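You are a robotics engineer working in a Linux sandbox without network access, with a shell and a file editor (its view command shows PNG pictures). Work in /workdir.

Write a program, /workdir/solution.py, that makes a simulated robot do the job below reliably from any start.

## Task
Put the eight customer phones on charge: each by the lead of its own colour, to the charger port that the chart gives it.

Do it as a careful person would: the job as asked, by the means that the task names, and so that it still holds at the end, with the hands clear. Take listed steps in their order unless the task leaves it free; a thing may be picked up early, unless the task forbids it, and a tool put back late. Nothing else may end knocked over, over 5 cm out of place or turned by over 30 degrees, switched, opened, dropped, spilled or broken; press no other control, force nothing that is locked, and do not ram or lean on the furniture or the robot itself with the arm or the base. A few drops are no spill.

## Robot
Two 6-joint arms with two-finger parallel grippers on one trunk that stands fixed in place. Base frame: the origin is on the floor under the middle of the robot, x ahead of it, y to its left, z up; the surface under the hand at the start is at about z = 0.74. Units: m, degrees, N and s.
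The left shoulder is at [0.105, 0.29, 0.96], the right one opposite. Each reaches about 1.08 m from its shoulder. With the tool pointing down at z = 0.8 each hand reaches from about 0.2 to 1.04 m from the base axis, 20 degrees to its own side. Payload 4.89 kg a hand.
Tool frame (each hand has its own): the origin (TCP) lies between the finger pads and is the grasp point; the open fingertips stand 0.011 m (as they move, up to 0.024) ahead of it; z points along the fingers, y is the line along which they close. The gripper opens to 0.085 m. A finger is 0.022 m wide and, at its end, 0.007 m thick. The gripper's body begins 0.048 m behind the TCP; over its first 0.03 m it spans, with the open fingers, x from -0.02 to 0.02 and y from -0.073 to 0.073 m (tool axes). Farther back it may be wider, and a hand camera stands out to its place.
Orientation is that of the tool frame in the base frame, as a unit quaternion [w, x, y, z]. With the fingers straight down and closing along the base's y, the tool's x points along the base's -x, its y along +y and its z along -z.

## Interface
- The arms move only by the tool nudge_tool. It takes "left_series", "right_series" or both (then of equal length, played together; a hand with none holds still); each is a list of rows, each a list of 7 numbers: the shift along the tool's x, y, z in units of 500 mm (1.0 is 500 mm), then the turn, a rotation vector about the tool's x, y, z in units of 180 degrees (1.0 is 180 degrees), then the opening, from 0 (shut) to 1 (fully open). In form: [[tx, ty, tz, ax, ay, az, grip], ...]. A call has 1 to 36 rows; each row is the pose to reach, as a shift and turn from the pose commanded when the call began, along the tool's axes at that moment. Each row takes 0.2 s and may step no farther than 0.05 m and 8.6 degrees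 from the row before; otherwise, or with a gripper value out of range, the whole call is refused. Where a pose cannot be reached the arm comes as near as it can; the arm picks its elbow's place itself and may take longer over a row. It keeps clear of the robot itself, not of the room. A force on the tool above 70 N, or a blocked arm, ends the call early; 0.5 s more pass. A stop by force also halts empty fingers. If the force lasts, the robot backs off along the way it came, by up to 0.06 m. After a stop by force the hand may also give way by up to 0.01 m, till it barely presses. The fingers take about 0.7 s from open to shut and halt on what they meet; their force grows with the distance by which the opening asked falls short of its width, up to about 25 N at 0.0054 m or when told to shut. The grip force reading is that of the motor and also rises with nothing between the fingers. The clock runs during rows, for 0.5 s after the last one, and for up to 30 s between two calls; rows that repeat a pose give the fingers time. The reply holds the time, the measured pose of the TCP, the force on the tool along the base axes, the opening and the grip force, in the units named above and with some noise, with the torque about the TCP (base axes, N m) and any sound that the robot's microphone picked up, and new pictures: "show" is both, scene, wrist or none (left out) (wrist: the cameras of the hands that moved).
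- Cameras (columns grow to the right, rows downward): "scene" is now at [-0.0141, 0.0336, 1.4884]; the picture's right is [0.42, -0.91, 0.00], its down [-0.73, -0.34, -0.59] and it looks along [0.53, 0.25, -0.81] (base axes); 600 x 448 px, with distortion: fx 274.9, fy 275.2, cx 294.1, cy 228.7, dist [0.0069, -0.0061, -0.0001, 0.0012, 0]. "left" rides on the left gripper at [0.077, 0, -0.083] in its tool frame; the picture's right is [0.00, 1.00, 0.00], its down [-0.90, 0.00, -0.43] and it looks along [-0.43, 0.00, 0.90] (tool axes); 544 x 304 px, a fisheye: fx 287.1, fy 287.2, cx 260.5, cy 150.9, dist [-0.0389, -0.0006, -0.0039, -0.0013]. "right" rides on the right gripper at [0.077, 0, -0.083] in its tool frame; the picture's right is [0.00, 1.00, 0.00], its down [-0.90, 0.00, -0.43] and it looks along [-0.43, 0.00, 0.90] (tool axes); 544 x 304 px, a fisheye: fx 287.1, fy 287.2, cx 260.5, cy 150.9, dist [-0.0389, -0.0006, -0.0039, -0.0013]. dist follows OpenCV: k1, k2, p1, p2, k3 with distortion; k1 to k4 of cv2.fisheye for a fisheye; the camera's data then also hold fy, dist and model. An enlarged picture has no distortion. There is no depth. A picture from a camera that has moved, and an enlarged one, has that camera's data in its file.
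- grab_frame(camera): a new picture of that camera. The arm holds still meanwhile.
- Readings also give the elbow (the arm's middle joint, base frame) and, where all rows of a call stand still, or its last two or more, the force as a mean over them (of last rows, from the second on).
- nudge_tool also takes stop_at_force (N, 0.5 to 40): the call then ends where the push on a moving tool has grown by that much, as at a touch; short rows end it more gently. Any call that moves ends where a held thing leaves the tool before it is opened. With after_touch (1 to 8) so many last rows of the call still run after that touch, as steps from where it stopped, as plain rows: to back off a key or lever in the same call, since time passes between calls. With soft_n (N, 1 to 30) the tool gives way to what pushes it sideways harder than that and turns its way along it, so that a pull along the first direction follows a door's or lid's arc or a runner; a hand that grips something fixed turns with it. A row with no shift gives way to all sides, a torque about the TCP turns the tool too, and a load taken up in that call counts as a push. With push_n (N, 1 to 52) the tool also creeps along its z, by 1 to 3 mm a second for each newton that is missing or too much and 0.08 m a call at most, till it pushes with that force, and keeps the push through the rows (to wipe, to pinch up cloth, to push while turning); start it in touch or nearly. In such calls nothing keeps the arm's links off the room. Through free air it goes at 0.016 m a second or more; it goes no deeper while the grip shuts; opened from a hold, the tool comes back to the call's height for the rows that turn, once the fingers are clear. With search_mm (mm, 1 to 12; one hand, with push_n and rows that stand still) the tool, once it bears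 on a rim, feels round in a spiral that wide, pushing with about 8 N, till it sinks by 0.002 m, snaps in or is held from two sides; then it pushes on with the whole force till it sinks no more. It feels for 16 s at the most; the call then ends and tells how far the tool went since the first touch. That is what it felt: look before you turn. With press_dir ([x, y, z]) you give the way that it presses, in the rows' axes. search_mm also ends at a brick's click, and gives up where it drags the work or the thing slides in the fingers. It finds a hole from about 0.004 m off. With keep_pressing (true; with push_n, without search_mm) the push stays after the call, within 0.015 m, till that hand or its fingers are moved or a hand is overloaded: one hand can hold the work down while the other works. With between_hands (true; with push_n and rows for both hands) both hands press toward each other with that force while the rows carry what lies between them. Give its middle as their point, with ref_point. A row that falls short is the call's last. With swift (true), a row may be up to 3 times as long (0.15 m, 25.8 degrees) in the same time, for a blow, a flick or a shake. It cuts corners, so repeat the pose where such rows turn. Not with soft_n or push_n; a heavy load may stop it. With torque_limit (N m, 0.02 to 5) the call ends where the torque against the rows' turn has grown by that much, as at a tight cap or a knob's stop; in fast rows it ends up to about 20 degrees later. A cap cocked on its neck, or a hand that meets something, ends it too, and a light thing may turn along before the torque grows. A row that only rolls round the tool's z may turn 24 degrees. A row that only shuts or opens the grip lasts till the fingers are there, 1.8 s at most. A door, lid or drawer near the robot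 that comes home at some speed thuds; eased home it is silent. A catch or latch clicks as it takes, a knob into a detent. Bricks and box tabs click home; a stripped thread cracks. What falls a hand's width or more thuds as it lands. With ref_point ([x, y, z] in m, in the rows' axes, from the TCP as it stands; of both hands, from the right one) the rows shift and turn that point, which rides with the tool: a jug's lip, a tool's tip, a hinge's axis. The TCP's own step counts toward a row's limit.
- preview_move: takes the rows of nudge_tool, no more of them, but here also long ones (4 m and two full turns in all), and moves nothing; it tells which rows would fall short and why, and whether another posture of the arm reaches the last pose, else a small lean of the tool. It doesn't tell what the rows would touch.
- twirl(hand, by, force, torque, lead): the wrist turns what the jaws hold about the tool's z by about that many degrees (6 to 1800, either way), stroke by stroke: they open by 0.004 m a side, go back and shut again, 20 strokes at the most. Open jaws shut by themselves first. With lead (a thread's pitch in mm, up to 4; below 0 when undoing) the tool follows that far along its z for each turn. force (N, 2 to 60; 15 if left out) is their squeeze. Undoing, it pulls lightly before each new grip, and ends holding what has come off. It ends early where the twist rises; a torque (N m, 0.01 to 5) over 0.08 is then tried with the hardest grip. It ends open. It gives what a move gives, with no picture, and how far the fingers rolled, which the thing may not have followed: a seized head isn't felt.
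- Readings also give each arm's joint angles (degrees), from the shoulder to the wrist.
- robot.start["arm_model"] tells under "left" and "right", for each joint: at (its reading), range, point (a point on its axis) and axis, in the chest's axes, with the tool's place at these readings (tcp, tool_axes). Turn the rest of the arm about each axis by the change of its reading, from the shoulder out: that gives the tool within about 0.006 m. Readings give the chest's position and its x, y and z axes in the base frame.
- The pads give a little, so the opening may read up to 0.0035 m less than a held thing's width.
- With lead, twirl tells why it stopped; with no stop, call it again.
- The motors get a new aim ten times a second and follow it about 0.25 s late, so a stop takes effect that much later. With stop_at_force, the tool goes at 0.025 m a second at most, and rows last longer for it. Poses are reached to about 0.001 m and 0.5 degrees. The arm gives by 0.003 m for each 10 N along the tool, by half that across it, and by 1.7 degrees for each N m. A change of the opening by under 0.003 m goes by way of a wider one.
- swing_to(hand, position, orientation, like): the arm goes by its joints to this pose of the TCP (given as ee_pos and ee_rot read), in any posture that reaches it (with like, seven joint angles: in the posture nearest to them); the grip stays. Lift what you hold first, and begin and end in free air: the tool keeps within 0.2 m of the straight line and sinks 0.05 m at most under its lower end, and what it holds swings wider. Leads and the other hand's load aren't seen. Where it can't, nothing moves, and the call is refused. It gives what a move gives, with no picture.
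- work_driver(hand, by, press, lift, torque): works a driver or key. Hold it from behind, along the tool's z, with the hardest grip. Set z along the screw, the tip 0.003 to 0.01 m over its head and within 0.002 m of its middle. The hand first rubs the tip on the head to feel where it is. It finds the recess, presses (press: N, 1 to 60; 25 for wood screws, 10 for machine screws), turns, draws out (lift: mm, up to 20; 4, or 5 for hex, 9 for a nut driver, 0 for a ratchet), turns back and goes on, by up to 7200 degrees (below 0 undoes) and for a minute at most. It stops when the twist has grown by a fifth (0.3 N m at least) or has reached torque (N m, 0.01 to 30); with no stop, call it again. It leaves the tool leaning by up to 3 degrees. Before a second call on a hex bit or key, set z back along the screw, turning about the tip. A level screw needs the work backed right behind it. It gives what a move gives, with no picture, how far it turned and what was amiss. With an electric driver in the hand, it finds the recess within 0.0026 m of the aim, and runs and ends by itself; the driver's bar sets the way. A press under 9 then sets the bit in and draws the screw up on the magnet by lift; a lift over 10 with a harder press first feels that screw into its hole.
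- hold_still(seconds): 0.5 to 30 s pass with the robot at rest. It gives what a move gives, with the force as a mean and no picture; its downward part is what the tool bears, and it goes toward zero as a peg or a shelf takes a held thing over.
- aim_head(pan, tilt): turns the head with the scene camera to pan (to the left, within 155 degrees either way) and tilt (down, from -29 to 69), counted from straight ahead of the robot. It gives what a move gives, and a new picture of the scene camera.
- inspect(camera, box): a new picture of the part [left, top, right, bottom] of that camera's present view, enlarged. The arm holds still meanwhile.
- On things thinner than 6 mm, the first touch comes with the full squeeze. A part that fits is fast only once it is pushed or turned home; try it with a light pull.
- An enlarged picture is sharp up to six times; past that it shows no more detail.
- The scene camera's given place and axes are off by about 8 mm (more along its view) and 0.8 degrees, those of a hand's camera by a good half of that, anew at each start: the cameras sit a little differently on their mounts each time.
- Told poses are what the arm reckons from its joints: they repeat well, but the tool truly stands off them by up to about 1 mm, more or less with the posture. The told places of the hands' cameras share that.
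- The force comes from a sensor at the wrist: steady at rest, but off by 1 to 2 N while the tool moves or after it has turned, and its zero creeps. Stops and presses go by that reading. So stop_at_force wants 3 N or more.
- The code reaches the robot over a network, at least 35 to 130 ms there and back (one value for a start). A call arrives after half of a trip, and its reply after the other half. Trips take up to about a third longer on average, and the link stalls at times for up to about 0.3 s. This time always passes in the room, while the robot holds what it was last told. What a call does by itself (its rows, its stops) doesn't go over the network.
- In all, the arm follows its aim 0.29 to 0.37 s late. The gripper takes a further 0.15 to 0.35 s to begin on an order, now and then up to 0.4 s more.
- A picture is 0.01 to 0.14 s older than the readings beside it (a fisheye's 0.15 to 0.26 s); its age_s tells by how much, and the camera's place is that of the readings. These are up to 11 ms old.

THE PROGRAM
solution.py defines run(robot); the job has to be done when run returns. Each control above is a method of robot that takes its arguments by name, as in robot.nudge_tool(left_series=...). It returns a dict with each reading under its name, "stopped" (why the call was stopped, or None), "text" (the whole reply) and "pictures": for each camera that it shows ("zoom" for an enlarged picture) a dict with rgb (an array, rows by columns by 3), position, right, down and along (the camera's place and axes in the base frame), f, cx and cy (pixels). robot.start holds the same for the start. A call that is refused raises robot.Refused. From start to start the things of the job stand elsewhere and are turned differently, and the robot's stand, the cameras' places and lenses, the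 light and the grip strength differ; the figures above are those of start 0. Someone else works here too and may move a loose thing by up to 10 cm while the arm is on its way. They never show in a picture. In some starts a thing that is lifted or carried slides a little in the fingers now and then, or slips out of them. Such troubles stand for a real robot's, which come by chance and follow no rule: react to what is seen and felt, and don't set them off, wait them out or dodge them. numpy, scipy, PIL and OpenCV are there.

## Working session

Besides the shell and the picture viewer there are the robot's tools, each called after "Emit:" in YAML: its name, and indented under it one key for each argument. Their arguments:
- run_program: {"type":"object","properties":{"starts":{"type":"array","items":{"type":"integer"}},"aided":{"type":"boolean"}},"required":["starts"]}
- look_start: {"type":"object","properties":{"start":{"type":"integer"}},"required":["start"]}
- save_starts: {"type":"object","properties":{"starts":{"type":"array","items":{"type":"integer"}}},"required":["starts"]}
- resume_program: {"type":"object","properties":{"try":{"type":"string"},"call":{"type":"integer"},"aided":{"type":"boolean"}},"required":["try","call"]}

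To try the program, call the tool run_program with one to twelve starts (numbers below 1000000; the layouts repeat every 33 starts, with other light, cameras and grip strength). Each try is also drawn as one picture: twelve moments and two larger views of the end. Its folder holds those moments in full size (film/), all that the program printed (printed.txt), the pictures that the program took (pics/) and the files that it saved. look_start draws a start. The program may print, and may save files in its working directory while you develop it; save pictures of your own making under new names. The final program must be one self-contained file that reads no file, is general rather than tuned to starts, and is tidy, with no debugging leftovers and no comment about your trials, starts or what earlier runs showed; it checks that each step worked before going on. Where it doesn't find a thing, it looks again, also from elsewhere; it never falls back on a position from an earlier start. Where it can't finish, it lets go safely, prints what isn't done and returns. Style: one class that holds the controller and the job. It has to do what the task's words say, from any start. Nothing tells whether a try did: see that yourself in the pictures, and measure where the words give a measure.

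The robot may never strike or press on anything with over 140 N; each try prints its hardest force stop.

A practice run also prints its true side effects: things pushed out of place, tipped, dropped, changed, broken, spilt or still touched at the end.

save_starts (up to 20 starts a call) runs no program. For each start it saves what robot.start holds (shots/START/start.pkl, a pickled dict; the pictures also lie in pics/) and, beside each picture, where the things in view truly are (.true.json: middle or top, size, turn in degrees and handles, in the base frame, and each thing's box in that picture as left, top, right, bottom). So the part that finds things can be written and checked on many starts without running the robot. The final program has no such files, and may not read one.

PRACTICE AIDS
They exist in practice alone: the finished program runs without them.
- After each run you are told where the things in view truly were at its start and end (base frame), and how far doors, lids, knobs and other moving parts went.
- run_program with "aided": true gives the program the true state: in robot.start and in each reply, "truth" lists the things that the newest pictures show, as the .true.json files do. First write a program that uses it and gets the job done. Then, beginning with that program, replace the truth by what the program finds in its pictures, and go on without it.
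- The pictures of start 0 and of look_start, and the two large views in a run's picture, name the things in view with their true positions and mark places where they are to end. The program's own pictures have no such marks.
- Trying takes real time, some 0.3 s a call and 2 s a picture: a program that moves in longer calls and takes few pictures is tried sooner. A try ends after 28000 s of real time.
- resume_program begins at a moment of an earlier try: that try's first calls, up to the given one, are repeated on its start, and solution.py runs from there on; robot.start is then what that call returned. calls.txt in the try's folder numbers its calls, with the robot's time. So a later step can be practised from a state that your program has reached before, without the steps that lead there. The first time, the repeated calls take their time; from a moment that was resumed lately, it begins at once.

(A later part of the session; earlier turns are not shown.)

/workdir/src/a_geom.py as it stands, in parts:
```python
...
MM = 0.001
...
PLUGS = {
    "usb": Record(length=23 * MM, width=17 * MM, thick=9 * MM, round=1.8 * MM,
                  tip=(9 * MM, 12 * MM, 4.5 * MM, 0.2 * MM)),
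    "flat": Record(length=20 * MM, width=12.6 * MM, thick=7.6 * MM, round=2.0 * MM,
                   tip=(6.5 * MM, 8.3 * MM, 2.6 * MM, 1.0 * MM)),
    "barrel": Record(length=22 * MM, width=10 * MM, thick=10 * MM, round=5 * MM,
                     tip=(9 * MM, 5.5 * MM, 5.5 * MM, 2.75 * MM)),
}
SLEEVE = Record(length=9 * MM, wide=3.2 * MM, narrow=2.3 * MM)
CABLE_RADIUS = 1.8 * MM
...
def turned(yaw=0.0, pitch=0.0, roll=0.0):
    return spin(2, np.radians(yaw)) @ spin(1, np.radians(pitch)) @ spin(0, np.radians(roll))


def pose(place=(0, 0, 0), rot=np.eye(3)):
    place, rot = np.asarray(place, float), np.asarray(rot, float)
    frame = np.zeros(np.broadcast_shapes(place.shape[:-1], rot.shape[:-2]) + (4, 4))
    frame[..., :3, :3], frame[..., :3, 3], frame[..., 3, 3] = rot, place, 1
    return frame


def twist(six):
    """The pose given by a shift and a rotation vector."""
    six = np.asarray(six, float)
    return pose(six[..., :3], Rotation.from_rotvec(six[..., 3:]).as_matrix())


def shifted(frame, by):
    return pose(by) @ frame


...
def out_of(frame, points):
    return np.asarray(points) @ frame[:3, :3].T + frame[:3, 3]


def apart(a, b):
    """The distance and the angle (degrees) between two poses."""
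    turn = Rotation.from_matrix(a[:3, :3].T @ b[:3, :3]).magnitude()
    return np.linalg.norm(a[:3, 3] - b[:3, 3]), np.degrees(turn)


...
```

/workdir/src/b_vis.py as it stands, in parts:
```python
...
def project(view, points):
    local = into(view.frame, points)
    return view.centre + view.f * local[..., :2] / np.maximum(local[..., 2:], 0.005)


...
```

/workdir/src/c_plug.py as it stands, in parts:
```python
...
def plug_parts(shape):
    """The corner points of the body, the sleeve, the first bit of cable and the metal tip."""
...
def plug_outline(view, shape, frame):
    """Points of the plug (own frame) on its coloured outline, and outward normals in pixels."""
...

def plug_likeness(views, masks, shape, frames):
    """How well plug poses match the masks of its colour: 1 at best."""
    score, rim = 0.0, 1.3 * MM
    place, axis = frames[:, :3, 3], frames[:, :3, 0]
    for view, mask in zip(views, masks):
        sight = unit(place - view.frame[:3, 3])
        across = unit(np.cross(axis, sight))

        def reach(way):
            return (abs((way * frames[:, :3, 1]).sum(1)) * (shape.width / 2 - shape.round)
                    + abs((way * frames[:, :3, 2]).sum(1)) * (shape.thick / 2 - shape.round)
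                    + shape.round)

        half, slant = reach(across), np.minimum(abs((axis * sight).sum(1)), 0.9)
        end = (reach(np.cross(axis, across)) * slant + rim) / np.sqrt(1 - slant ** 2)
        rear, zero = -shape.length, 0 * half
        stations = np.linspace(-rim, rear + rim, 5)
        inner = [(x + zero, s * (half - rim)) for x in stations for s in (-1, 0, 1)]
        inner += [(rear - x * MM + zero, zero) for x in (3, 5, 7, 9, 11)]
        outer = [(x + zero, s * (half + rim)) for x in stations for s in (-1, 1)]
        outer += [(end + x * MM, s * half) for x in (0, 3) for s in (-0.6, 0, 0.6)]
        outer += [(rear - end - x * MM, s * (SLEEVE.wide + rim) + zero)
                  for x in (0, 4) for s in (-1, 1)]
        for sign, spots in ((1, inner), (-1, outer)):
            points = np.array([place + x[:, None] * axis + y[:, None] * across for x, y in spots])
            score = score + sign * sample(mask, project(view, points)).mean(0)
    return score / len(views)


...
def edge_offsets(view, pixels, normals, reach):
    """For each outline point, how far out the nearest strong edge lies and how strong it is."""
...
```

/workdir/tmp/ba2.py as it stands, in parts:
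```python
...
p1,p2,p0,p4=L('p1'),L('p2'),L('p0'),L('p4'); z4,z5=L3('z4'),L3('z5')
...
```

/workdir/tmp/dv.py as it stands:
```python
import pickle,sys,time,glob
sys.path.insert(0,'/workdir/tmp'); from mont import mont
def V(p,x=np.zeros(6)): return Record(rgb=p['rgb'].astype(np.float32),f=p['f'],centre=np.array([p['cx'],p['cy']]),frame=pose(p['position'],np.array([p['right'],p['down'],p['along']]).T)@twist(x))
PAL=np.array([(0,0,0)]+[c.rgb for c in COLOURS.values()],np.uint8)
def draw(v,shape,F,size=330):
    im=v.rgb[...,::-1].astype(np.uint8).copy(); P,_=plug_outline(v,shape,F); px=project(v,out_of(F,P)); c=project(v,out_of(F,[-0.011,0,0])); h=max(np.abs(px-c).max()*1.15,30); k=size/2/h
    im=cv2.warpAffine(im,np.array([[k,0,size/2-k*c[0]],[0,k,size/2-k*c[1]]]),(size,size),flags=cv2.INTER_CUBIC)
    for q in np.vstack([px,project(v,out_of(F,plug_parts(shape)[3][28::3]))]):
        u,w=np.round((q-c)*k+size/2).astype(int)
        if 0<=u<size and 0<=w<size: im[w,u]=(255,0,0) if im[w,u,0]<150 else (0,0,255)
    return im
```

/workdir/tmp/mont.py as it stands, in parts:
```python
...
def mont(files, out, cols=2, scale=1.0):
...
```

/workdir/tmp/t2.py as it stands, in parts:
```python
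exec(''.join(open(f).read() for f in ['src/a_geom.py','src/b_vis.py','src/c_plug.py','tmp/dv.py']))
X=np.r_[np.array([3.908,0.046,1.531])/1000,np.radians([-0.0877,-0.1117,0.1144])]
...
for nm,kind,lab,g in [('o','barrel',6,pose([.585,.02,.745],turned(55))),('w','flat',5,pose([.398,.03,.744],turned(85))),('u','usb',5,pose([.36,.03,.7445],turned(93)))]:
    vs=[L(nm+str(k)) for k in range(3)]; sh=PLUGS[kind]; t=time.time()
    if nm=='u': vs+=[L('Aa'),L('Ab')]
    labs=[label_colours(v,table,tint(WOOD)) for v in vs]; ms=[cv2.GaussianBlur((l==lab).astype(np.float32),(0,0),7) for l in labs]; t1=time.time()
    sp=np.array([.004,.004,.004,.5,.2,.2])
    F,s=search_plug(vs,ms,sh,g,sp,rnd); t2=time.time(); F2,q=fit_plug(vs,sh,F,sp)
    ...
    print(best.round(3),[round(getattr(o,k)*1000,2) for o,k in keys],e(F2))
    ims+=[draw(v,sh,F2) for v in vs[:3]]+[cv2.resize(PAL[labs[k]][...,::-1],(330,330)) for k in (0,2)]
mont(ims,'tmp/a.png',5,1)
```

View /workdir/start0/pics/000_scene.png

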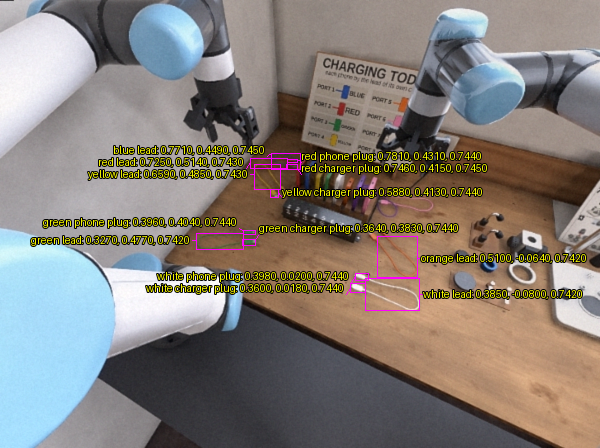

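```bash
cd /workdir; ls runs/007_start0 runs/006_start0 runs/005_start0 runs/004_start0; python tmp/t2.py
```

```text
runs/004_start0:
calls.txt
film
film.png
pics
printed.txt
s0.pkl
solution.py
z0.pkl
z1.pkl
z2.pkl
z3.pkl

runs/005_start0:
c0.pkl
c1.pkl
c2.pkl
c3.pkl
c4.pkl
calls.txt
film
film.png
g0.pkl
g1.pkl
g2.pkl
p0.pkl
p1.pkl
p2.pkl
p3.pkl
p4.pkl
pics
printed.txt
solution.py

runs/006_start0:
Aa.pkl
Ab.pkl
Ac.pkl
calls.txt
film
film.png
i0.pkl
i1.pkl
i2.pkl
l0.pkl
l1.pkl
l2.pkl
l3.pkl
l4.pkl
pics
printed.txt
s0.pkl
s1.pkl
s2.pkl
s3.pkl
solution.py

runs/007_start0:
Aa.pkl
Ab.pkl
Ac.pkl
calls.txt
film
film.png
l0.pkl
l1.pkl
l2.pkl
l3.pkl
o0.pkl
o1.pkl
o2.pkl
pics
printed.txt
s1.pkl
s2.pkl
s3.pkl
solution.py
u0.pkl
u1.pkl
u2.pkl
w0.pkl
w1.pkl
w2.pkl
0.16684198379516602
barrel (array([0.5903, 0.0151, 0.7441]), array([52.9,  1.6,  7.6])) 0.9 (array([0.59  , 0.0148, 0.7442]), array([53.8,  0.3, -2. ])) 0.7 t [0.21 0.05 0.03]
0.13 [21.8, 10.4, 10.4, 5.2, 3.6, 2.3] (array([0.59  , 0.0147, 0.7447]), array([53.5, -0.7, -7.1]))
flat (array([0.3968, 0.0314, 0.7473]), array([93.8, -5.4, 34.6])) 0.75 (array([0.3971, 0.0315, 0.7467]), array([93.5, -5.9, 38.7])) 0.67 t [0.18 0.04 0.03]
0.091 [21.2, 13.0, 7.6, 2.0, 3.4, 2.3] (array([0.3971, 0.0321, 0.7459]), array([93.4, -0. , 43.8]))
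usb (array([0.3595, 0.0356, 0.7419]), array([91.9, 17.3, 58.8])) 0.68 (array([0.36  , 0.0353, 0.742 ]), array([91. , 17.7, 55.7])) 0.38 t [0.27 0.07 0.05]
0.188 [22.2, 17.0, 9.0, 1.8, 3.4, 2.3] (array([0.3601, 0.0351, 0.742 ]), array([91. , 17.7, 55.6]))
```

View /workdir/tmp/a.png

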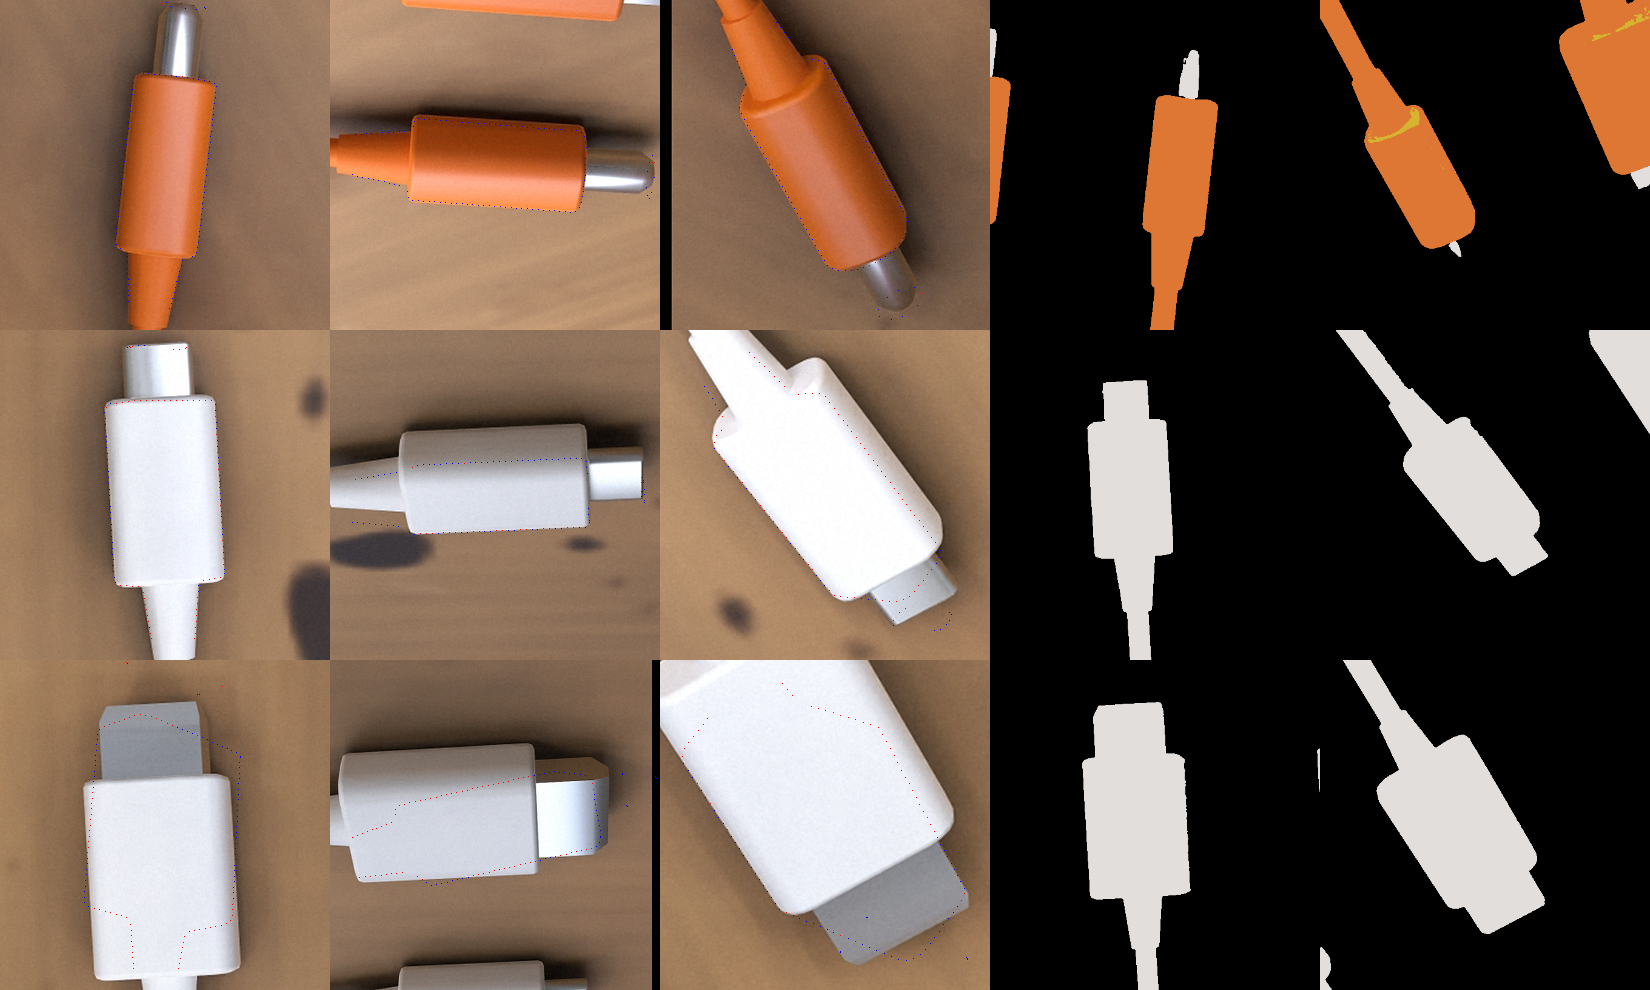

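```bash
cd /workdir; sed -n '/^def run/,$p' runs/007_start0/solution.py; cat runs/007_start0/printed.txt | cut -c1-220 | tail -40
```

```text
def run(robot):
    b=B(robot); b.scene=robot.start['pictures']['scene']; h='right'; a=35
    b.move('left',[0.38,0.40,1.2])
    for nm,T,yaw in [('o',[0.577,0.01,0.745],-120),('w',[0.398,0.02,0.744],-90)]:
        for k,(dy,pi) in enumerate([(0,25),(90,-25),(150,-5)]):
            R=tool(yaw+dy,pi); b.move(h,np.array(T)-R@(CAM+0.17*CA),R,hold=2); zoom_at(b,h,T,45,f'{nm}{k}')
            if nm=='w': zoom_at(b,h,[0.36,0.018,0.744],45,f'u{k}')
    p0,R0=b.pose(h); tot=np.zeros(3)
    for d in [(0,0,0),(.3,0,0),(.3,0,0),(.3,0,0),(-.3,0,0),(-.3,0,0),(-.3,0,0),(0,.3,0),(0,.3,0),(0,.3,0),(0,-.3,0),(0,-.3,0),(0,-.3,0),(0,0,0),(0,0,-40),(0,0,0),(0,0,40),(0,40,0),(0,-40,0),(0,0,-5),(0,0,5)]:
        tot+=d; b.last=robot.nudge_tool(right_series=[[*[float(x)/500 for x in d],0,0,0,1]]*2); p,R=b.pose(h)
        print('FINE',d,(R0.T@(p-p0)*1000-tot).round(2),np.degrees(Rot.from_matrix(R0.T@R).as_rotvec()).round(1))
    b.move(h,[0.36,0,0.9],tool(-87,55))
    g=pick(b,h,[0.3594,0.0295,0.7445],93,a,-0.0145,0.017,'A'); print('g',g)
    p,R=b.pose(h)
    b.move(h,p+[0,0,0.30],R,step=0.02)
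    R=tool(-90,-65); T=np.array([0.33,0.0,0.93]); b.move('left',T-R@(CAM+0.33*CA),R)
    zoom_at(b,'left',T,150,'l0')
    b.move(h,p+[0,0,0.30],tool(-87,0),step=0.02); zoom_at(b,'left',T,150,'l1')
    R=Rx(40)@tool(0,-a)
    b.move(h,[0.30,-0.05,1.04],R,step=0.02); zoom_at(b,'left',T,150,'l2'); robot.hold_still(seconds=0.5); zoom_at(b,'left',T,150,'l3')
    b.move('left',[0.38,0.40,1.2],DOWN)
    b.move(h,[0.30,-0.08,0.95],R,step=0.02)
    b.move(h,[0.40,0.0,0.86],R,step=0.02);scene_at(b,[0.42,0.05,0.8],90,'s1')
    port=np.array([0.5279,0.1294,0.802])
    R=tool(0.15,-a); p=port-R@g
    b.move(h,p+[0,0,0.03],R,step=0.02,hold=2); scene_at(b,[0.42,0.05,0.8],90,'s2')
    b.move(h,p+[0,0,0.012],R,step=0.02,hold=2)
    b.move(h,p+[0,0,0.007],R,step=0.002,hold=2)
    b.move(h,p+[0,0,-0.008],R,step=0.001,stop_at_force=20); print(b.last['text'])
    b.move(h,grip=0.024/0.085,hold=4)
    p,R=b.pose(h); b.move(h,p-R[:,2]*0.06,step=0.01)
    b.move(h,[0.35,-0.2,1.1],DOWN); scene_at(b,[0.42,0.05,0.8],90,'s3')
    print(' '*1500)
move right [0.3606 0.0023 0.7628] err [0.2 0.  0.4] 0.16 F [-0.3, -0.3, 0.0] w 0.0167 None sim 2.1 real 2.7 [15.4, 44.7, 0.0, 140.5, 202.7, 36.9, 111.3]
grip 24.3
g [ 0.00023442 -0.00014319  0.03303656]
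move right [0.3608 0.0023 1.0632] err [ 1.1  0.5 -0.5] 0.16 F [-0.2, 0.0, -0.7] w 0.0167 None sim 3.7 real 8.5 [15.4, -9.2, 0.0, 131.2, 139.4, 36.9, 111.3]
move left [0.33   0.2222 0.9621] err [-0.4 -0.2  0.6] 0.5 F [-2.3, -1.8, 2.8] w 0.0851 None sim 3.5 real 8.8 [-34.4, -21.6, 0.0, 144.7, 72.1, 41.4, -148.8]
move right [0.3608 0.0023 1.0632] err [0.4 0.9 1.2] 0.36 F [-2.9, 1.4, -1.3] w 0.0167 None sim 2.1 real 4.9 [39.6, 2.4, 0.0, 99.1, 101.6, 90.1, 126.3]
move right [ 0.3  -0.05  1.04] err [-0.3 -0.3 -0.6] 0.24 F [-4.8, -1.2, 5.3] w 0.0167 None sim 2.9 real 6.9 [36.5, -19.7, 0.0, 148.4, 179.5, 85.2, 51.9]
move left [0.38 0.4  1.2 ] err [ 0.8 -1.4  1. ] 0.53 F [-0.1, -0.2, -0.3] w 0.0851 None sim 4.7 real 6.5 [-20.6, -26.2, 0.0, 101.2, 75.4, 90.3, -20.7]
move right [ 0.3  -0.08  0.95] err [-0.4  3.1  8.8] 0.21 F [-5.1, -1.6, 5.5] w 0.0167 None sim 1.6 real 4.4 [30.6, -6.0, 0.0, 159.1, 203.8, 80.7, 48.1]
move right [0.4  0.   0.86] err [-0.1 -0.7 -0.1] 0.06 F [-5.1, -1.6, 5.5] w 0.0167 None sim 2.5 real 6.1 [33.3, 31.1, 0.0, 142.2, 224.2, 82.8, 49.8]
move right [0.5091 0.1295 0.8592] err [ 0.4 -0.6 -0.8] 0.51 F [-4.8, -0.4, 4.5] w 0.0173 None sim 2.9 real 7.3 [48.3, 37.1, 0.0, 99.3, 161.1, 115.4, 42.7]
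move right [0.5091 0.1295 0.8412] err [-0.3  0.   0.3] 0.3 F [-4.9, -0.5, 4.3] w 0.0173 None sim 1.3 real 3.2 [48.3, 38.9, 0.0, 99.9, 164.1, 115.4, 42.2]
move right [0.5091 0.1295 0.8362] err [-0.1  0.   0.5] 0.44 F [-4.6, -0.5, 6.4] w 0.0173 None sim 1.6 real 4.1 [48.1, 39.2, 0.0, 99.9, 164.2, 114.8, 42.3]
move right [0.5091 0.1295 0.8212] err [-0.2 -0.1  6.8] 0.76 F [-0.9, -2.8, 14.0] w 0.0167 None sim 3.9 real 8.3 [48.5, 40.4, 0.0, 100.1, 166.0, 115.9, 42.5]
clock: 88.2
left_ee_pos: [0.3806, 0.3985, 1.2006]
left_ee_rot: [0.001, 0.003, 1.0, 0.004]
left_wrist_force: [0.1, -0.3, 0.0]
left_wrist_torque: [0.05, 0.01, 0.01]
left_gripper_width: 0.0851
left_grip_force: 0.0
left_joint angles: [-20.5, -26.1, 0.0, 101.2, 75.4, 90.4, -20.8]
left_elbow: [-0.1128, 0.348, 1.342]
right_ee_pos: [0.5089, 0.1294, 0.828]
right_ee_rot: [0.307, 0.0, 0.952, 0.0]
right_wrist_force: [-0.9, -2.8, 14.0]
right_wrist_torque: [-0.02, -0.25, -0.04]
right_gripper_width: 0.0167
right_grip_force: 24.9
right_joint angles: [48.5, 40.4, 0.0, 100.1, 166.0, 115.9, 42.5]
right_elbow: [0.2381, -0.2089, 1.2839]
right joints allow a turn about the tool's z of: [130.0, -210.0]
chest position: [-0.0001, -0.0, 0.96]
chest axes: [[1.0, 0.0, 0.0003], [0.0, 1.0, 0.0001], [-0.0003, -0.0001, 1.0]]
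head pan, tilt: [25.0, 54.0]
heard: snap
move right [0.5089 0.1294 0.828 ] err [-0.1  0.   0. ] 0.18 F [0.2, 0.1, 0.1] w 0.0239 None sim 2.4 real 4.0 [48.5, 40.4, 0.0, 100.1, 166.2, 116.0, 42.5]
move right [0.4736 0.1293 0.8766] err [ 1.3 -0.1 -7.3] 0.83 F [0.2, 0.0, -0.2] w 0.0239 None sim 1.9 real 1.8 [50.8, 34.2, 0.0, 102.3, 160.3, 116.6, 44.9]
move right [ 0.35 -0.2   1.1 ] err [-0.8  0.2  0. ] 0.36 F [2.7, 0.8, -1.2] w 0.0239 None sim 2.8 real 2.7 [15.4, -21.4, 0.0, 113.5, 92.2, 89.8, 15.4]
                                                                                                                                                                                                                            
```

```bash
cd /workdir; python - <<'E'
import pickle,sys,cv2
sys.path.insert(0,'tmp'); from mont import mont
L=lambda f:pickle.load(open(f,'rb'))['rgb'][...,::-1].copy()
mont([L('runs/004_start3/z0.pkl'),L('runs/004_start3/z1.pkl'),L('runs/004_start3/s0.pkl'),L('runs/005_start0/p1.pkl'),L('runs/006_start0/i2.pkl'),L('runs/007_start0/s3.pkl')],'tmp/a.png',3,0.85)
E
cat tmp/ba2.py | head -50; python - <<'E'
import pickle,numpy as np
for s in range(0,33,4):
    d=pickle.load(open(f'/workdir/shots/{s}/start.pkl','rb')); print(s,d['left_ee_pos'],d['left_joint angles'],d['right_ee_pos'],d['right_joint angles'],d['head pan, tilt'])
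print([(j['range']) for j in d['arm_model']['right']['joints']] if 'joints' in d['arm_model']['right'] else d['arm_model']['right'].keys())
print(d['pictures']['left'].keys(), d['pictures']['left']['dist'], d['pictures']['scene'].keys())
E
```

```text
from ba import *
p1,p2,p0,p4=L('p1'),L('p2'),L('p0'),L('p4'); z4,z5=L3('z4'),L3('z5')
init={'purple':tri((p1,(206/1.6,324/1.6)),(p2,(510/1.6,219/1.6))),'orange':tri((p1,(404/1.6,305/1.6)),(p2,(532/1.6,395/1.6))),'white':tri((p1,(601/1.6,325/1.6)),(p2,(565/1.6,598/1.6))),'green':tri((p1,(794/1.6,319/1.6)),(p2,(585/1.6,740/1.6))),
'yellow':tri((p0,(171/.85,124/.85)),(p2,(594/1.6,826/1.6)),(z5,(170,305))),'blue':tri((p0,(269/.85,177/.85)),(pics[0],(363/.85,442/.85)),(z5,(325,312))),'red':tri((p0,(355/.85,202/.85)),(pics[4],(61/.85,443/.85)),(z5,(444,310))),'pink':tri((z4,(90,315)),(pics[4],(32/.85,35/.85)))}
def outline(kind,a,b):
    if kind=='r':
        t=np.linspace(-.8,.8,9); P=[(a*s,b*k,s,0) for s in(1,-1) for k in t]+[(a*k,b*s,0,s) for s in (1,-1) for k in t]
    else:
        t=np.linspace(0,2*np.pi,32,endpoint=False); P=list(zip(a*np.cos(t),a*np.sin(t),np.cos(t),np.sin(t)))
    P=np.array(P); return np.c_[P[:,:2],0*P[:,0]]@SR.T
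from scipy.optimize import minimize
views=[p0,p1,p2,p4,z4,z5]+pics
def warp(p,C,h=0.011,n=110):
    g=np.linspace(h,-h,n); X,Y=np.meshgrid(g,g,indexing='ij'); uv=pr(p,C+np.stack([X,Y,0*X],-1)@SR.T,x).astype(np.float32)
    if uv.min()<-15 or uv.max()>560: return None
    return cv2.remap(p['rgb'],uv[...,0],uv[...,1],cv2.INTER_CUBIC)
rows=[]
for k in (3,4): init[f'port{k+1}']=LED[k]-SR[:,0]*0.017
for n,C in init.items():
    for it in range(3):
        ob=[];ims=[]
        for p in views:
            w=warp(p,C)
            if w is None: continue
            f=w.astype(np.float32); G=np.sqrt(sum(ni.gaussian_gradient_magnitude(f[...,c],1.5)**2 for c in range(3)))
            a,b=(18,35) if n[:4]!='port' else (33,12)
            if n in('orange','yellow'): a,b=32,32
            G=np.sqrt(G); T=G[a:-a,b:-b]; r=cv2.matchTemplate(G[a-10:-a+10,b-10:-b+10],T[::-1,::-1].copy(),cv2.TM_CCOEFF_NORMED); r=cv2.resize(r,None,fx=5,fy=5,interpolation=cv2.INTER_CUBIC)
            i,j=np.unravel_index(r.argmax(),r.shape); d=-np.array([i-52,j-52,0])/5/2*0.0002
            if r.max()>.6: ob.append((p,pr(p,C+SR@d,x)))
            w=w.copy(); w[55,::5]=(255,0,0); w[::5,55]=(255,0,0); ims.append(w)
        C=tri(*ob)
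    print(n,(st(C)*1000).round(2),len(ob)); rows.append(np.hstack((ims+[0*ims[0]]*8)[:8]))
cv2.imwrite('tmp/a.png',np.vstack(rows)[...,::-1])
print('O',O)
for nm,p,uv,z in [('chg corner',pics[1],(4/.85,148/.85),.802),('chg corner',pics[1],(415/.85,229/.85),.802),('foot',p0,(210/.85,389/.85),.74),('chart bottom',p0,(0,410/.85),.79)]: print(nm,(st(onz(p,uv,z))*1000).round(1))
for nm,a in [('rack',[(p1,(443/1.6,437/1.6)),(p2,(356/1.6,462/1.6))]),('rack2',[(p1,(384/1.6,437/1.6)),(p2,(327/1.6,327/1.6))]),('rack front',[(p1,(140/1.6,46/1.6)),(p2,(669/1.6,19/1.6))]),('rack back',[(p1,(520/1.6,437/1.6)),(p2,(356/1.6,462/1.6))]),('white corner',[(p1,(590/1.6,500/1.6)),(p2,(392/1.6,620/1.6))])]: print(nm,(st(tri(*a))*1000).round(1))
print('rack end',(st(onz(p1,(15/1.6,50/1.6),0.78))*1000).round(1))
0 [0.3974, 0.3952, 1.1008] [-19.1, -25.3, 0.0, 115.5, 90.2, 90.0, -19.1] [0.56, 0.0226, 1.0371] [29.9, 23.4, 0.0, 77.0, 100.3, 89.9, 29.9] [25.0, 54.0]
4 [0.3196, 0.461, 1.0715] [-39.6, -38.6, 0.0, 125.5, 86.9, 90.0, -39.5] [0.4697, 0.0675, 1.0813] [37.8, 18.2, 0.0, 77.8, 96.0, 90.0, 37.9] [27.2, 52.5]
8 [0.5809, 0.5445, 1.0978] [-27.9, 3.9, 0.0, 92.5, 96.4, 90.0, -27.8] [0.5602, 0.0114, 1.0816] [29.0, 21.5, 0.0, 73.2, 94.7, 90.0, 29.0] [19.2, 44.5]
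12 [0.3858, 0.5192, 1.0909] [-40.1, -24.9, 0.0, 116.7, 91.8, 90.0, -40.2] [0.5593, 0.0436, 1.0216] [31.6, 25.7, 0.0, 76.1, 101.8, 90.1, 31.6] [19.8, 46.2]
16 [0.4513, 0.433, 1.0274] [-21.9, -15.2, 0.0, 120.1, 104.9, 89.9, -22.1] [0.5583, -0.0544, 1.0364] [23.8, 16.6, 0.0, 86.6, 103.2, 90.0, 23.8] [15.3, 40.3]
20 [0.3357, 0.4491, 1.0295] [-34.9, -35.7, 0.0, 130.6, 94.9, 90.0, -35.0] [0.5597, 0.0148, 1.0871] [29.3, 21.7, 0.0, 72.1, 93.9, 89.9, 29.3] [25.2, 47.6]
24 [0.407, 0.386, 1.0762] [-17.0, -23.4, 0.0, 118.1, 94.7, 90.0, -16.9] [0.5603, -0.0153, 1.0408] [26.9, 19.9, 0.0, 81.4, 101.4, 90.0, 26.9] [10.6, 38.8]
28 [0.3984, 0.3945, 1.0685] [-18.9, -24.8, 0.0, 120.0, 95.1, 90.0, -18.9] [0.5593, -0.037, 1.0844] [25.2, 17.1, 0.0, 78.7, 95.8, 90.0, 25.2] [15.4, 49.3]
32 [0.3217, 0.4585, 1.0027] [-38.9, -37.8, 0.0, 135.3, 97.5, 90.0, -38.9] [0.5601, 0.0032, 1.0049] [28.4, 22.7, 0.0, 82.9, 105.6, 90.0, 28.4] [21.0, 49.5]
dict_keys(['at', 'range', 'point', 'axis', 'slides', 'tcp', 'tool_axes'])
dict_keys(['position', 'right', 'down', 'along', 'f', 'cx', 'cy', 'fy', 'dist', 'model', 'age_s', 'rgb']) [-0.0389 -0.0006 -0.0039 -0.0013] dict_keys(['position', 'right', 'down', 'along', 'f', 'cx', 'cy', 'fy', 'dist', 'model', 'age_s', 'rgb'])
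```

View /workdir/tmp/a.png

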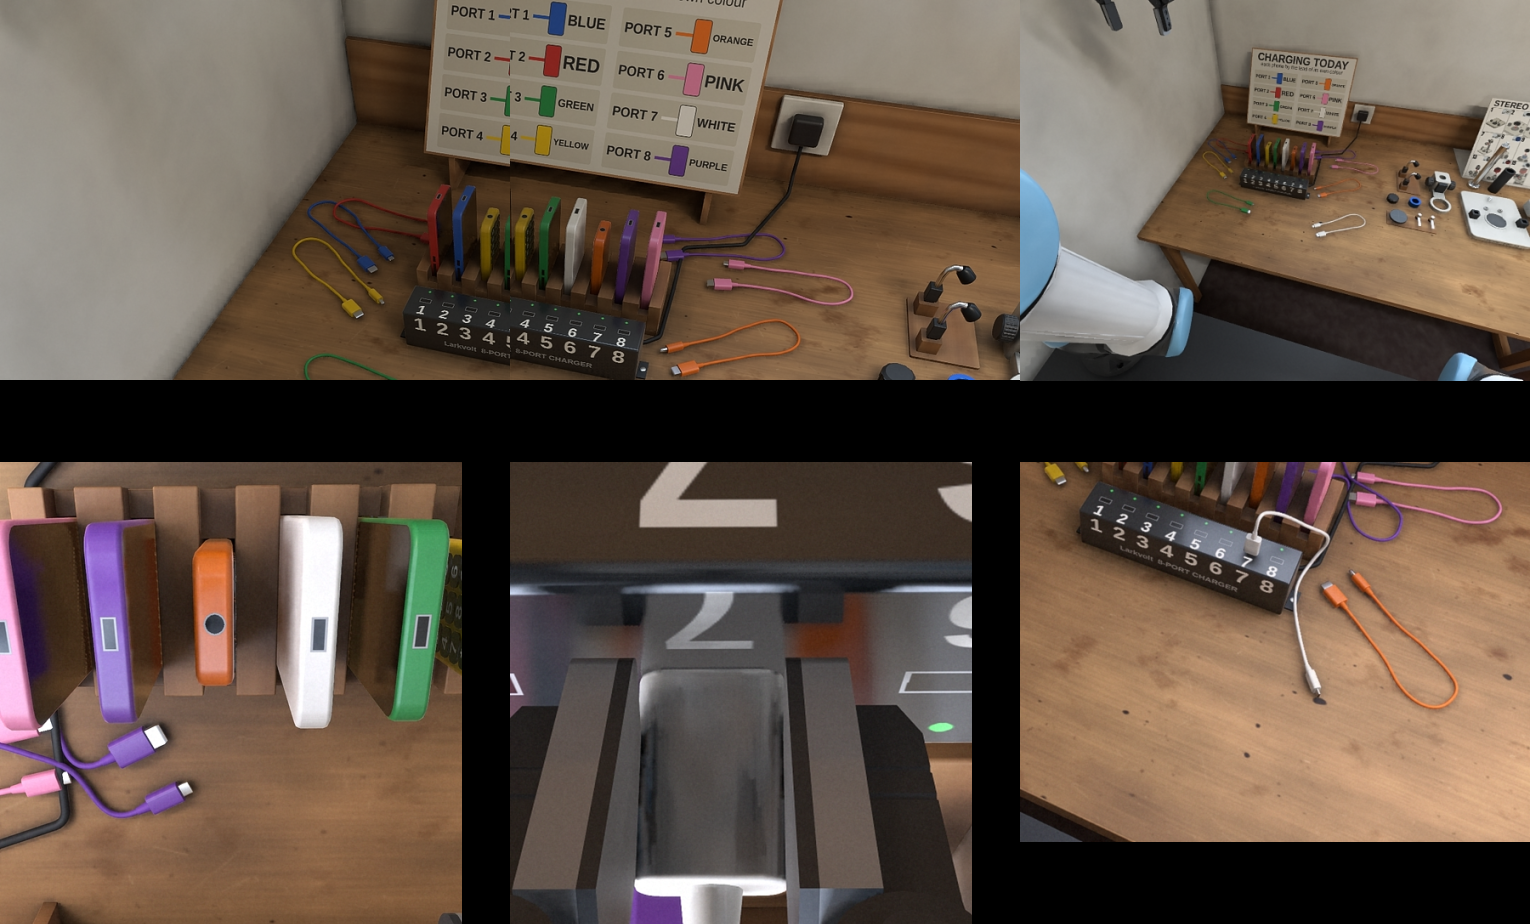

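```bash
cd /workdir; python - <<'E'
import re
s=open('src/c_plug.py').read()
s=s.replace('''def plug_likeness(views, masks, shape, frames):
    """How well plug poses match the masks of its colour: 1 at best."""
    score, rim = 0.0, 1.3 * MM
''','''def plug_likeness(views, masks, shape, frames):
    """How well plug poses match the masks of its colour: 1 at best."""
    score, rim = 0.0, 1.1 * MM
''')
s=s.replace('''        outer += [(end + x * MM, s * half) for x in (0, 3) for s in (-0.6, 0, 0.6)]
''','''        outer += [(end + shape.pale * shape.tip[0], s * half) for s in (-0.6, -0.2, 0.2, 0.6)]
        outer += [(end + MM, s * (half - 0.5 * MM)) for s in (-1, 1)]
''')
s=s.replace('''                  for x in (0, 4) for s in (-1, 1)]''','''                  for x in (0, 1.5, 4) for s in (-1, 1)]''')
open('src/c_plug.py','w').write(s)
s=open('src/a_geom.py').read()
s=s.replace('length=20 * MM, width=12.6 * MM, thick=7.6 * MM','length=21.2 * MM, width=13 * MM, thick=8 * MM').replace('length=22 * MM, width=10 * MM, thick=10 * MM, round=5 * MM','length=21.8 * MM, width=10.4 * MM, thick=10.4 * MM, round=5.2 * MM').replace('wide=3.2','wide=3.5')
open('src/a_geom.py','w').write(s)
s=open('tmp/t2.py').read()
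s=s.replace("sh=PLUGS[kind];","sh=PLUGS[kind]; sh.pale=lab==5;").replace("[.004,.004,.004,.5,.2,.2]","[.004,.004,.002,.3,.1,.2]").replace("ims+=[draw(v,sh,F2) for v in vs[:3]]+[cv2.resize(PAL[labs[k]][...,::-1],(330,330)) for k in (0,2)]","ims+=[draw(v,sh,F2,400) for v in vs[:3]]").replace("mont(ims,'tmp/a.png',5,1)","mont(ims,'tmp/a.png',3,1)")
open('tmp/t2.py','w').write(s)
E
python tmp/t2.py; python - <<'E'
import pickle
d=pickle.load(open('/workdir/shots/0/start.pkl','rb')); print(d['arm_model']['right']['range'])
E
```

```text
0.1842033863067627
barrel (array([0.5902, 0.0149, 0.7438]), array([53.1,  1.7, 57.4])) 0.89 (array([0.5901, 0.0147, 0.7446]), array([53.4, -0.7, 52.6])) 0.79 t [0.21 0.05 0.04]
0.129 [21.8, 10.4, 10.4, 5.2, 3.6, 2.3] (array([0.59  , 0.0147, 0.7447]), array([53.6, -0.7, 50.4]))
flat (array([0.3967, 0.032 , 0.7459]), array([93.3, -1.1, 38.1])) 0.86 (array([0.3972, 0.0322, 0.7457]), array([93.3, -2.1, 46.4])) 0.7 t [0.19 0.05 0.03]
0.094 [22.0, 12.6, 8.0, 2.0, 3.4, 2.3] (array([0.3971, 0.0325, 0.7456]), array([93.5,  0. , 44. ]))
usb (array([0.3593, 0.0297, 0.7449]), array([93.2,  2.4, 29.7])) 0.83 (array([0.359 , 0.0299, 0.7448]), array([93.8,  0.3, 18.7])) 0.52 t [0.31 0.08 0.05]
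0.131 [23.9, 17.0, 8.7, 1.8, 3.4, 2.4] (array([0.359 , 0.0301, 0.744 ]), array([93.5, -0.1,  7.6]))
[[-170.0, 170.0], [-95.0, 112.0], [0.0, 0.0], [2.0, 164.0], [-66.0, 273.0], [-170.0, 170.0], [-175.0, 175.0]]
```

View /workdir/tmp/a.png

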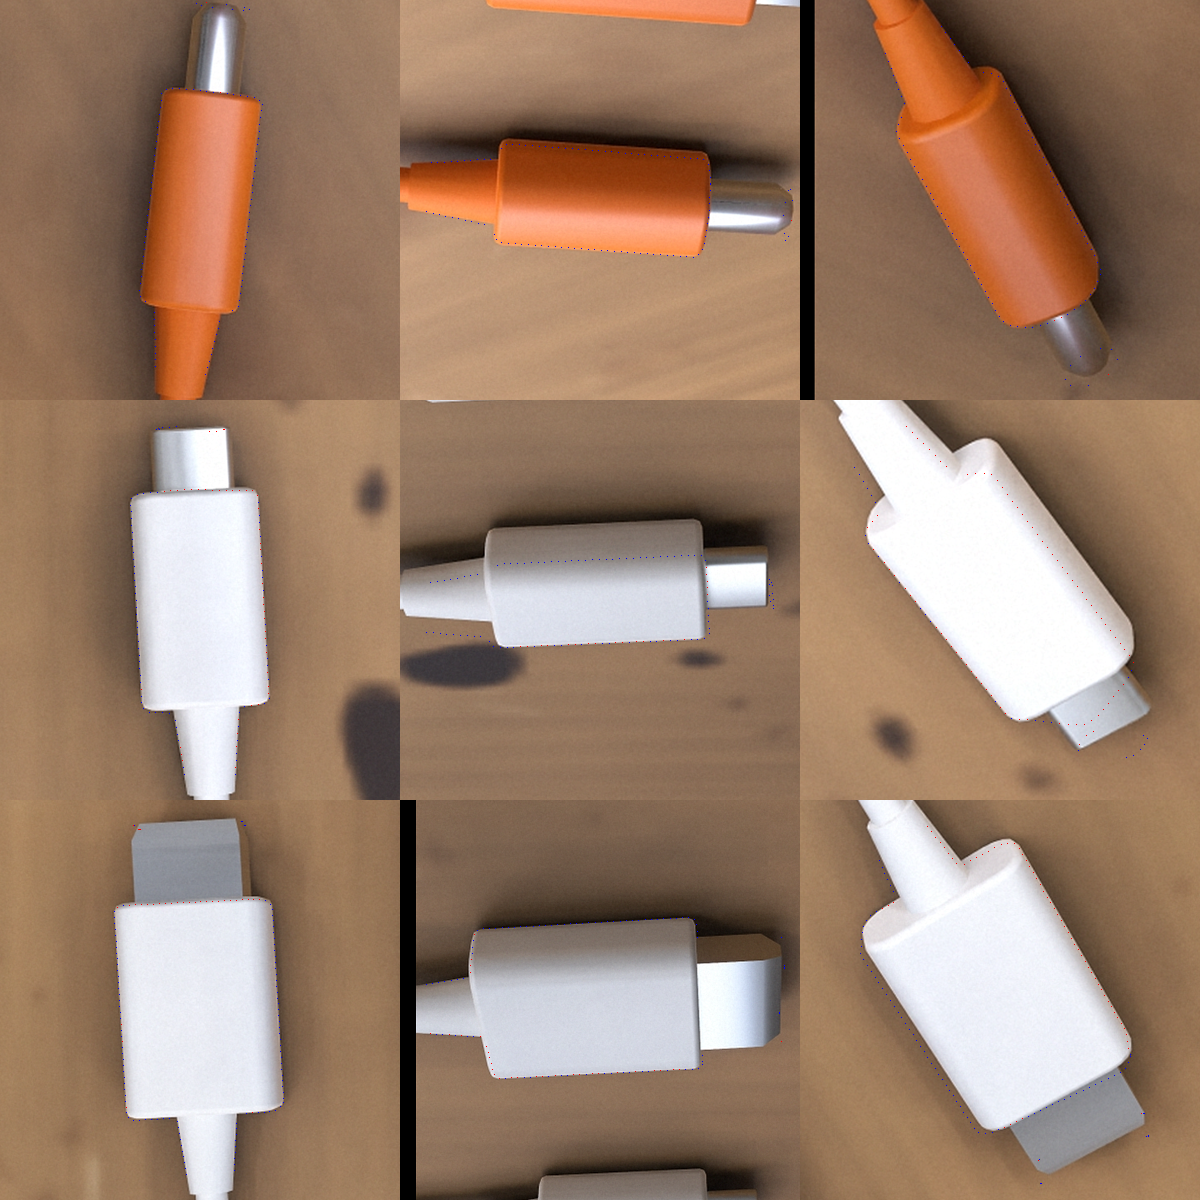

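```bash
cd /workdir; cat > tmp/t3.py <<'E'
exec(''.join(open(f).read() for f in ['src/a_geom.py','src/b_vis.py','src/c_plug.py','tmp/dv.py']))
X=np.r_[np.array([3.908,0.046,1.531])/1000,np.radians([-0.0877,-0.1117,0.1144])]
P=lambda n:pickle.load(open(f'runs/007_start0/{n}.pkl','rb'))
L=lambda n:V(P(n),X)
for k in range(3):
    a,b=L(f'w{k}'),L(f'u{k}'); print(apart(a.frame,b.frame),a.frame[:3,3].round(3),a.f,a.centre,b.f,b.centre,P(f'w{k}').get('age_s'))
ims=[]
for nm,kind,F in [('w','flat',pose([.3971,.0318,.744],turned(93.4))),('u','usb',pose([.359,.030,.7445],turned(93.5)))]:
    for k in range(3): ims.append(draw(L(nm+str(k)),PLUGS[kind],F,400))
mont(ims,'tmp/a.png',3,1)
E
python tmp/t3.py; head -12 runs/007_start0/printed.txt | cut -c1-200
```

```text
(np.float64(3.9080000000316084e-07), np.float64(0.0028645904764337607)) [0.402 0.022 0.913] 1701.2 [275.1 277. ] 1603.7 [647.2 259.2] 0.197
(np.float64(3.908541415637084e-07), np.float64(0.005506945129733358)) [0.269 0.025 0.852] 1703.7 [274.6 271.4] 1642.7 [299.5 566.4] 0.194
(np.float64(9.945178406415236e-05), np.float64(0.008469941137997353)) [ 0.352 -0.052  0.89 ] 1703.7 [274.6 271.4] 1590.3 [-64.3 463.8] 0.218
move left [0.38 0.4  1.2 ] err [ 0.2 -0.2  0.1] 0.23 F [-0.6, -0.7, -0.7] w 0.0851 None sim 1.2 real 1.0 [-21.1, -26.3, 0.0, 101.4, 75.3, 89.9, -21.1]
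move right [ 0.5603 -0.0189  0.8072] err [-0.2  0.2  0.5] 0.15 F [0.3, 1.5, -4.7] w 0.0851 None sim 4.3 real 3.0 [20.6, 31.6, 0.0, 115.3, 166.6, 74.4, 143.3]
move right [0.5543 0.0231 0.8106] err [ 0.1 -0.1 -0.3] 0.28 F [-1.8, 0.8, -0.8] w 0.0851 None sim 3.7 real 2.8 [38.5, 37.3, 0.0, 99.3, 146.1, 113.2, 66.8]
move right [0.5751 0.0089 0.8156] err [ 0.4 -0.4 -0.1] 0.21 F [-0.2, -0.5, 2.1] w 0.0851 None sim 2.8 real 1.5 [28.1, 34.9, 0.0, 96.8, 136.7, 89.6, -1.9]
move right [ 0.398  -0.0134  0.8062] err [-0.3 -0.  -0.1] 0.47 F [1.0, 1.5, -4.2] w 0.0851 None sim 4.3 real 2.5 [25.0, 21.7, 0.0, 131.0, 163.9, 67.7, 116.7]
move right [0.3718 0.02   0.8096] err [ 0.2 -0.1 -0.2] 0.29 F [-2.0, -0.4, 0.9] w 0.0851 None sim 3.8 real 2.5 [48.5, 25.6, 0.0, 125.4, 167.9, 108.4, 46.0]
move right [0.3969 0.0181 0.8146] err [-0.2 -0.3  0.1] 0.26 F [0.0, -1.6, 3.8] w 0.0851 None sim 2.7 real 2.5 [37.6, 23.0, 0.0, 117.7, 145.5, 88.2, -22.4]
FINE (0, 0, 0) [0. 0. 0.] [-0.1 -0.1  0. ]
FINE (0.3, 0, 0) [-0.3  0.   0. ] [-0.1 -0.1  0. ]
FINE (0.3, 0, 0) [-0.6  0.   0. ] [-0.1 -0.1  0. ]
FINE (0.3, 0, 0) [-0.9  0.   0. ] [-0.1 -0.1  0. ]
FINE (-0.3, 0, 0) [-0.6  0.   0. ] [-0.1 -0.1  0. ]
```

View /workdir/tmp/a.png

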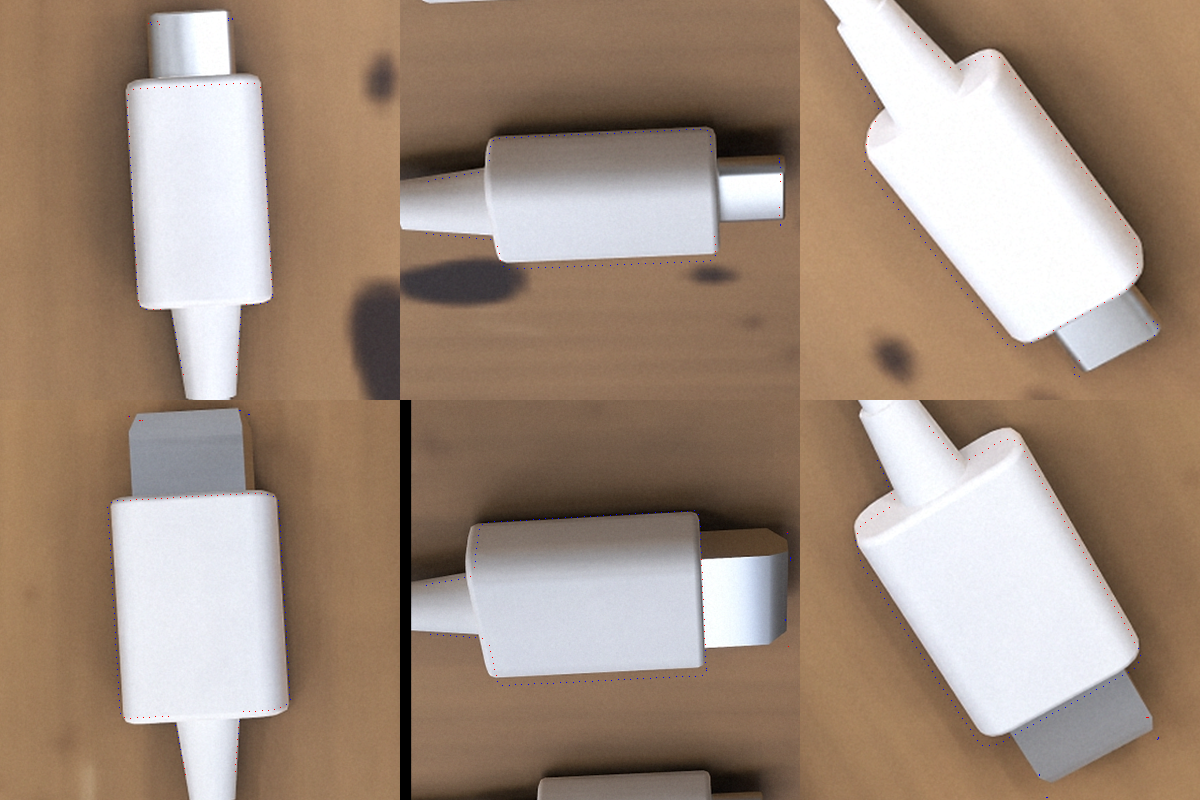

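```bash
cd /workdir; cat > tmp/t3.py <<'E'
exec(''.join(open(f).read() for f in ['src/a_geom.py','src/b_vis.py','src/c_plug.py','tmp/dv.py']))
X=np.r_[np.array([3.908,0.046,1.531])/1000,np.radians([-0.0877,-0.1117,0.1144])]
P=lambda n:pickle.load(open(f'runs/007_start0/{n}.pkl','rb'))
L=lambda n:V(P(n),X)
ims=[]
for nm,kind,F,d in [('o','barrel',pose([.59,.0147,.745],turned(53.5)),[22,10,10,5]),('w','flat',pose([.3971,.0322,.744],turned(93.4)),[22,12.6,7.6,3]),('u','usb',pose([.359,.0303,.7445],turned(93.5)),[24,17,9,3.6])]:
    sh=PLUGS[kind]; vs=[L(nm+str(k)) for k in range(3)]
    if nm=='u': vs+=[L('Aa'),L('Ab')]
    x=np.r_[np.zeros(6),d,3.4,2.3,np.zeros(3*len(vs))]
    def setx(x):
        sh.length,sh.width,sh.thick,sh.round,SLEEVE.wide,SLEEVE.narrow=x[6:12]*MM
        if kind=='barrel': sh.thick=sh.width; sh.round=sh.width/2
        G=F@twist(x[:6]*[MM,MM,MM,.02,.02,.02])
        return [shifted(G,x[12+3*k:15+3*k]*MM) for k in range(len(vs))]
    for reach in (1,.6,.4,.4):
        E=[]
        for v,G in zip(vs,setx(x)):
            Pt,N=plug_outline(v,sh,G); k=v.f*MM/np.linalg.norm(G[:3,3]-v.frame[:3,3]); px=project(v,out_of(G,Pt)); o,s=edge_offsets(v,px,N,reach*k); E.append((px+o[:,None]*N,(Pt[:,0]<-sh.length-1e-5)|(np.hypot(Pt[:,1],Pt[:,2])<SLEEVE.wide+1e-5)&(Pt[:,0]<-.01),k))
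        def res(x):
            r=[]
            for v,G,(e,part,k) in zip(vs,setx(x),E):
                H=[cv2.convexHull(project(v,out_of(G,p)).astype(np.float32)) for p in plug_parts(sh)[:2]]
                r+=[max(cv2.pointPolygonTest(h,tuple(p),True) for h in H)/k for p,j in zip(e,part)]
            return np.r_[r,x[12:]*.3,x[:6]*.01]
        o=least_squares(res,x,loss='soft_l1',f_scale=.08,jac=lambda x:np.stack([(res(x+.03*e)-res(x-.03*e))/.06 for e in np.eye(len(x))],1),max_nfev=15); x=o.x
    print(kind,x[:12].round(2),x[12:].round(2),np.abs(o.fun).mean(),setx(x)[0][:3,3])
    ims+=[draw(v,sh,G,400) for v,G in zip(vs[:3],setx(x))]
mont(ims,'tmp/a.png',3,.9)
E
python tmp/t3.py
```

```text
barrel [-1.0000e-02 -9.0000e-02 -4.7000e-01 -4.3600e+00 -8.0000e-01  8.0000e-02
  2.2090e+01  1.0480e+01 -2.2910e+01 -5.1892e+02  3.4400e+00  2.4200e+00] [ 0.07  0.18 -2.7   0.21  0.01  0.01 -0.67 -0.23  1.05] 0.10416233878275076 [0.59013232 0.01481544 0.74182886]
flat [ 0.28  0.1  -0.6  -1.09  0.15  0.03 22.05 13.06  7.83  2.55  3.43  2.42] [ 0.03  0.22  0.52  0.08 -0.17 -0.01 -0.12 -0.03 -0.44] 0.02778075982669634 [0.39701697 0.03268822 0.74392081]
usb [-0.36  0.09 -0.47  0.32 -0.15  0.03 23.86 17.07  8.97  2.94  3.43  2.44] [-0.1   0.21 -0.27  0.08 -0.13 -0.13 -0.34 -0.11 -0.21  0.05 -0.01  0.38
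  0.25  0.07  0.81] 0.022418813152532482 [0.35882326 0.03014747 0.74376434]
```

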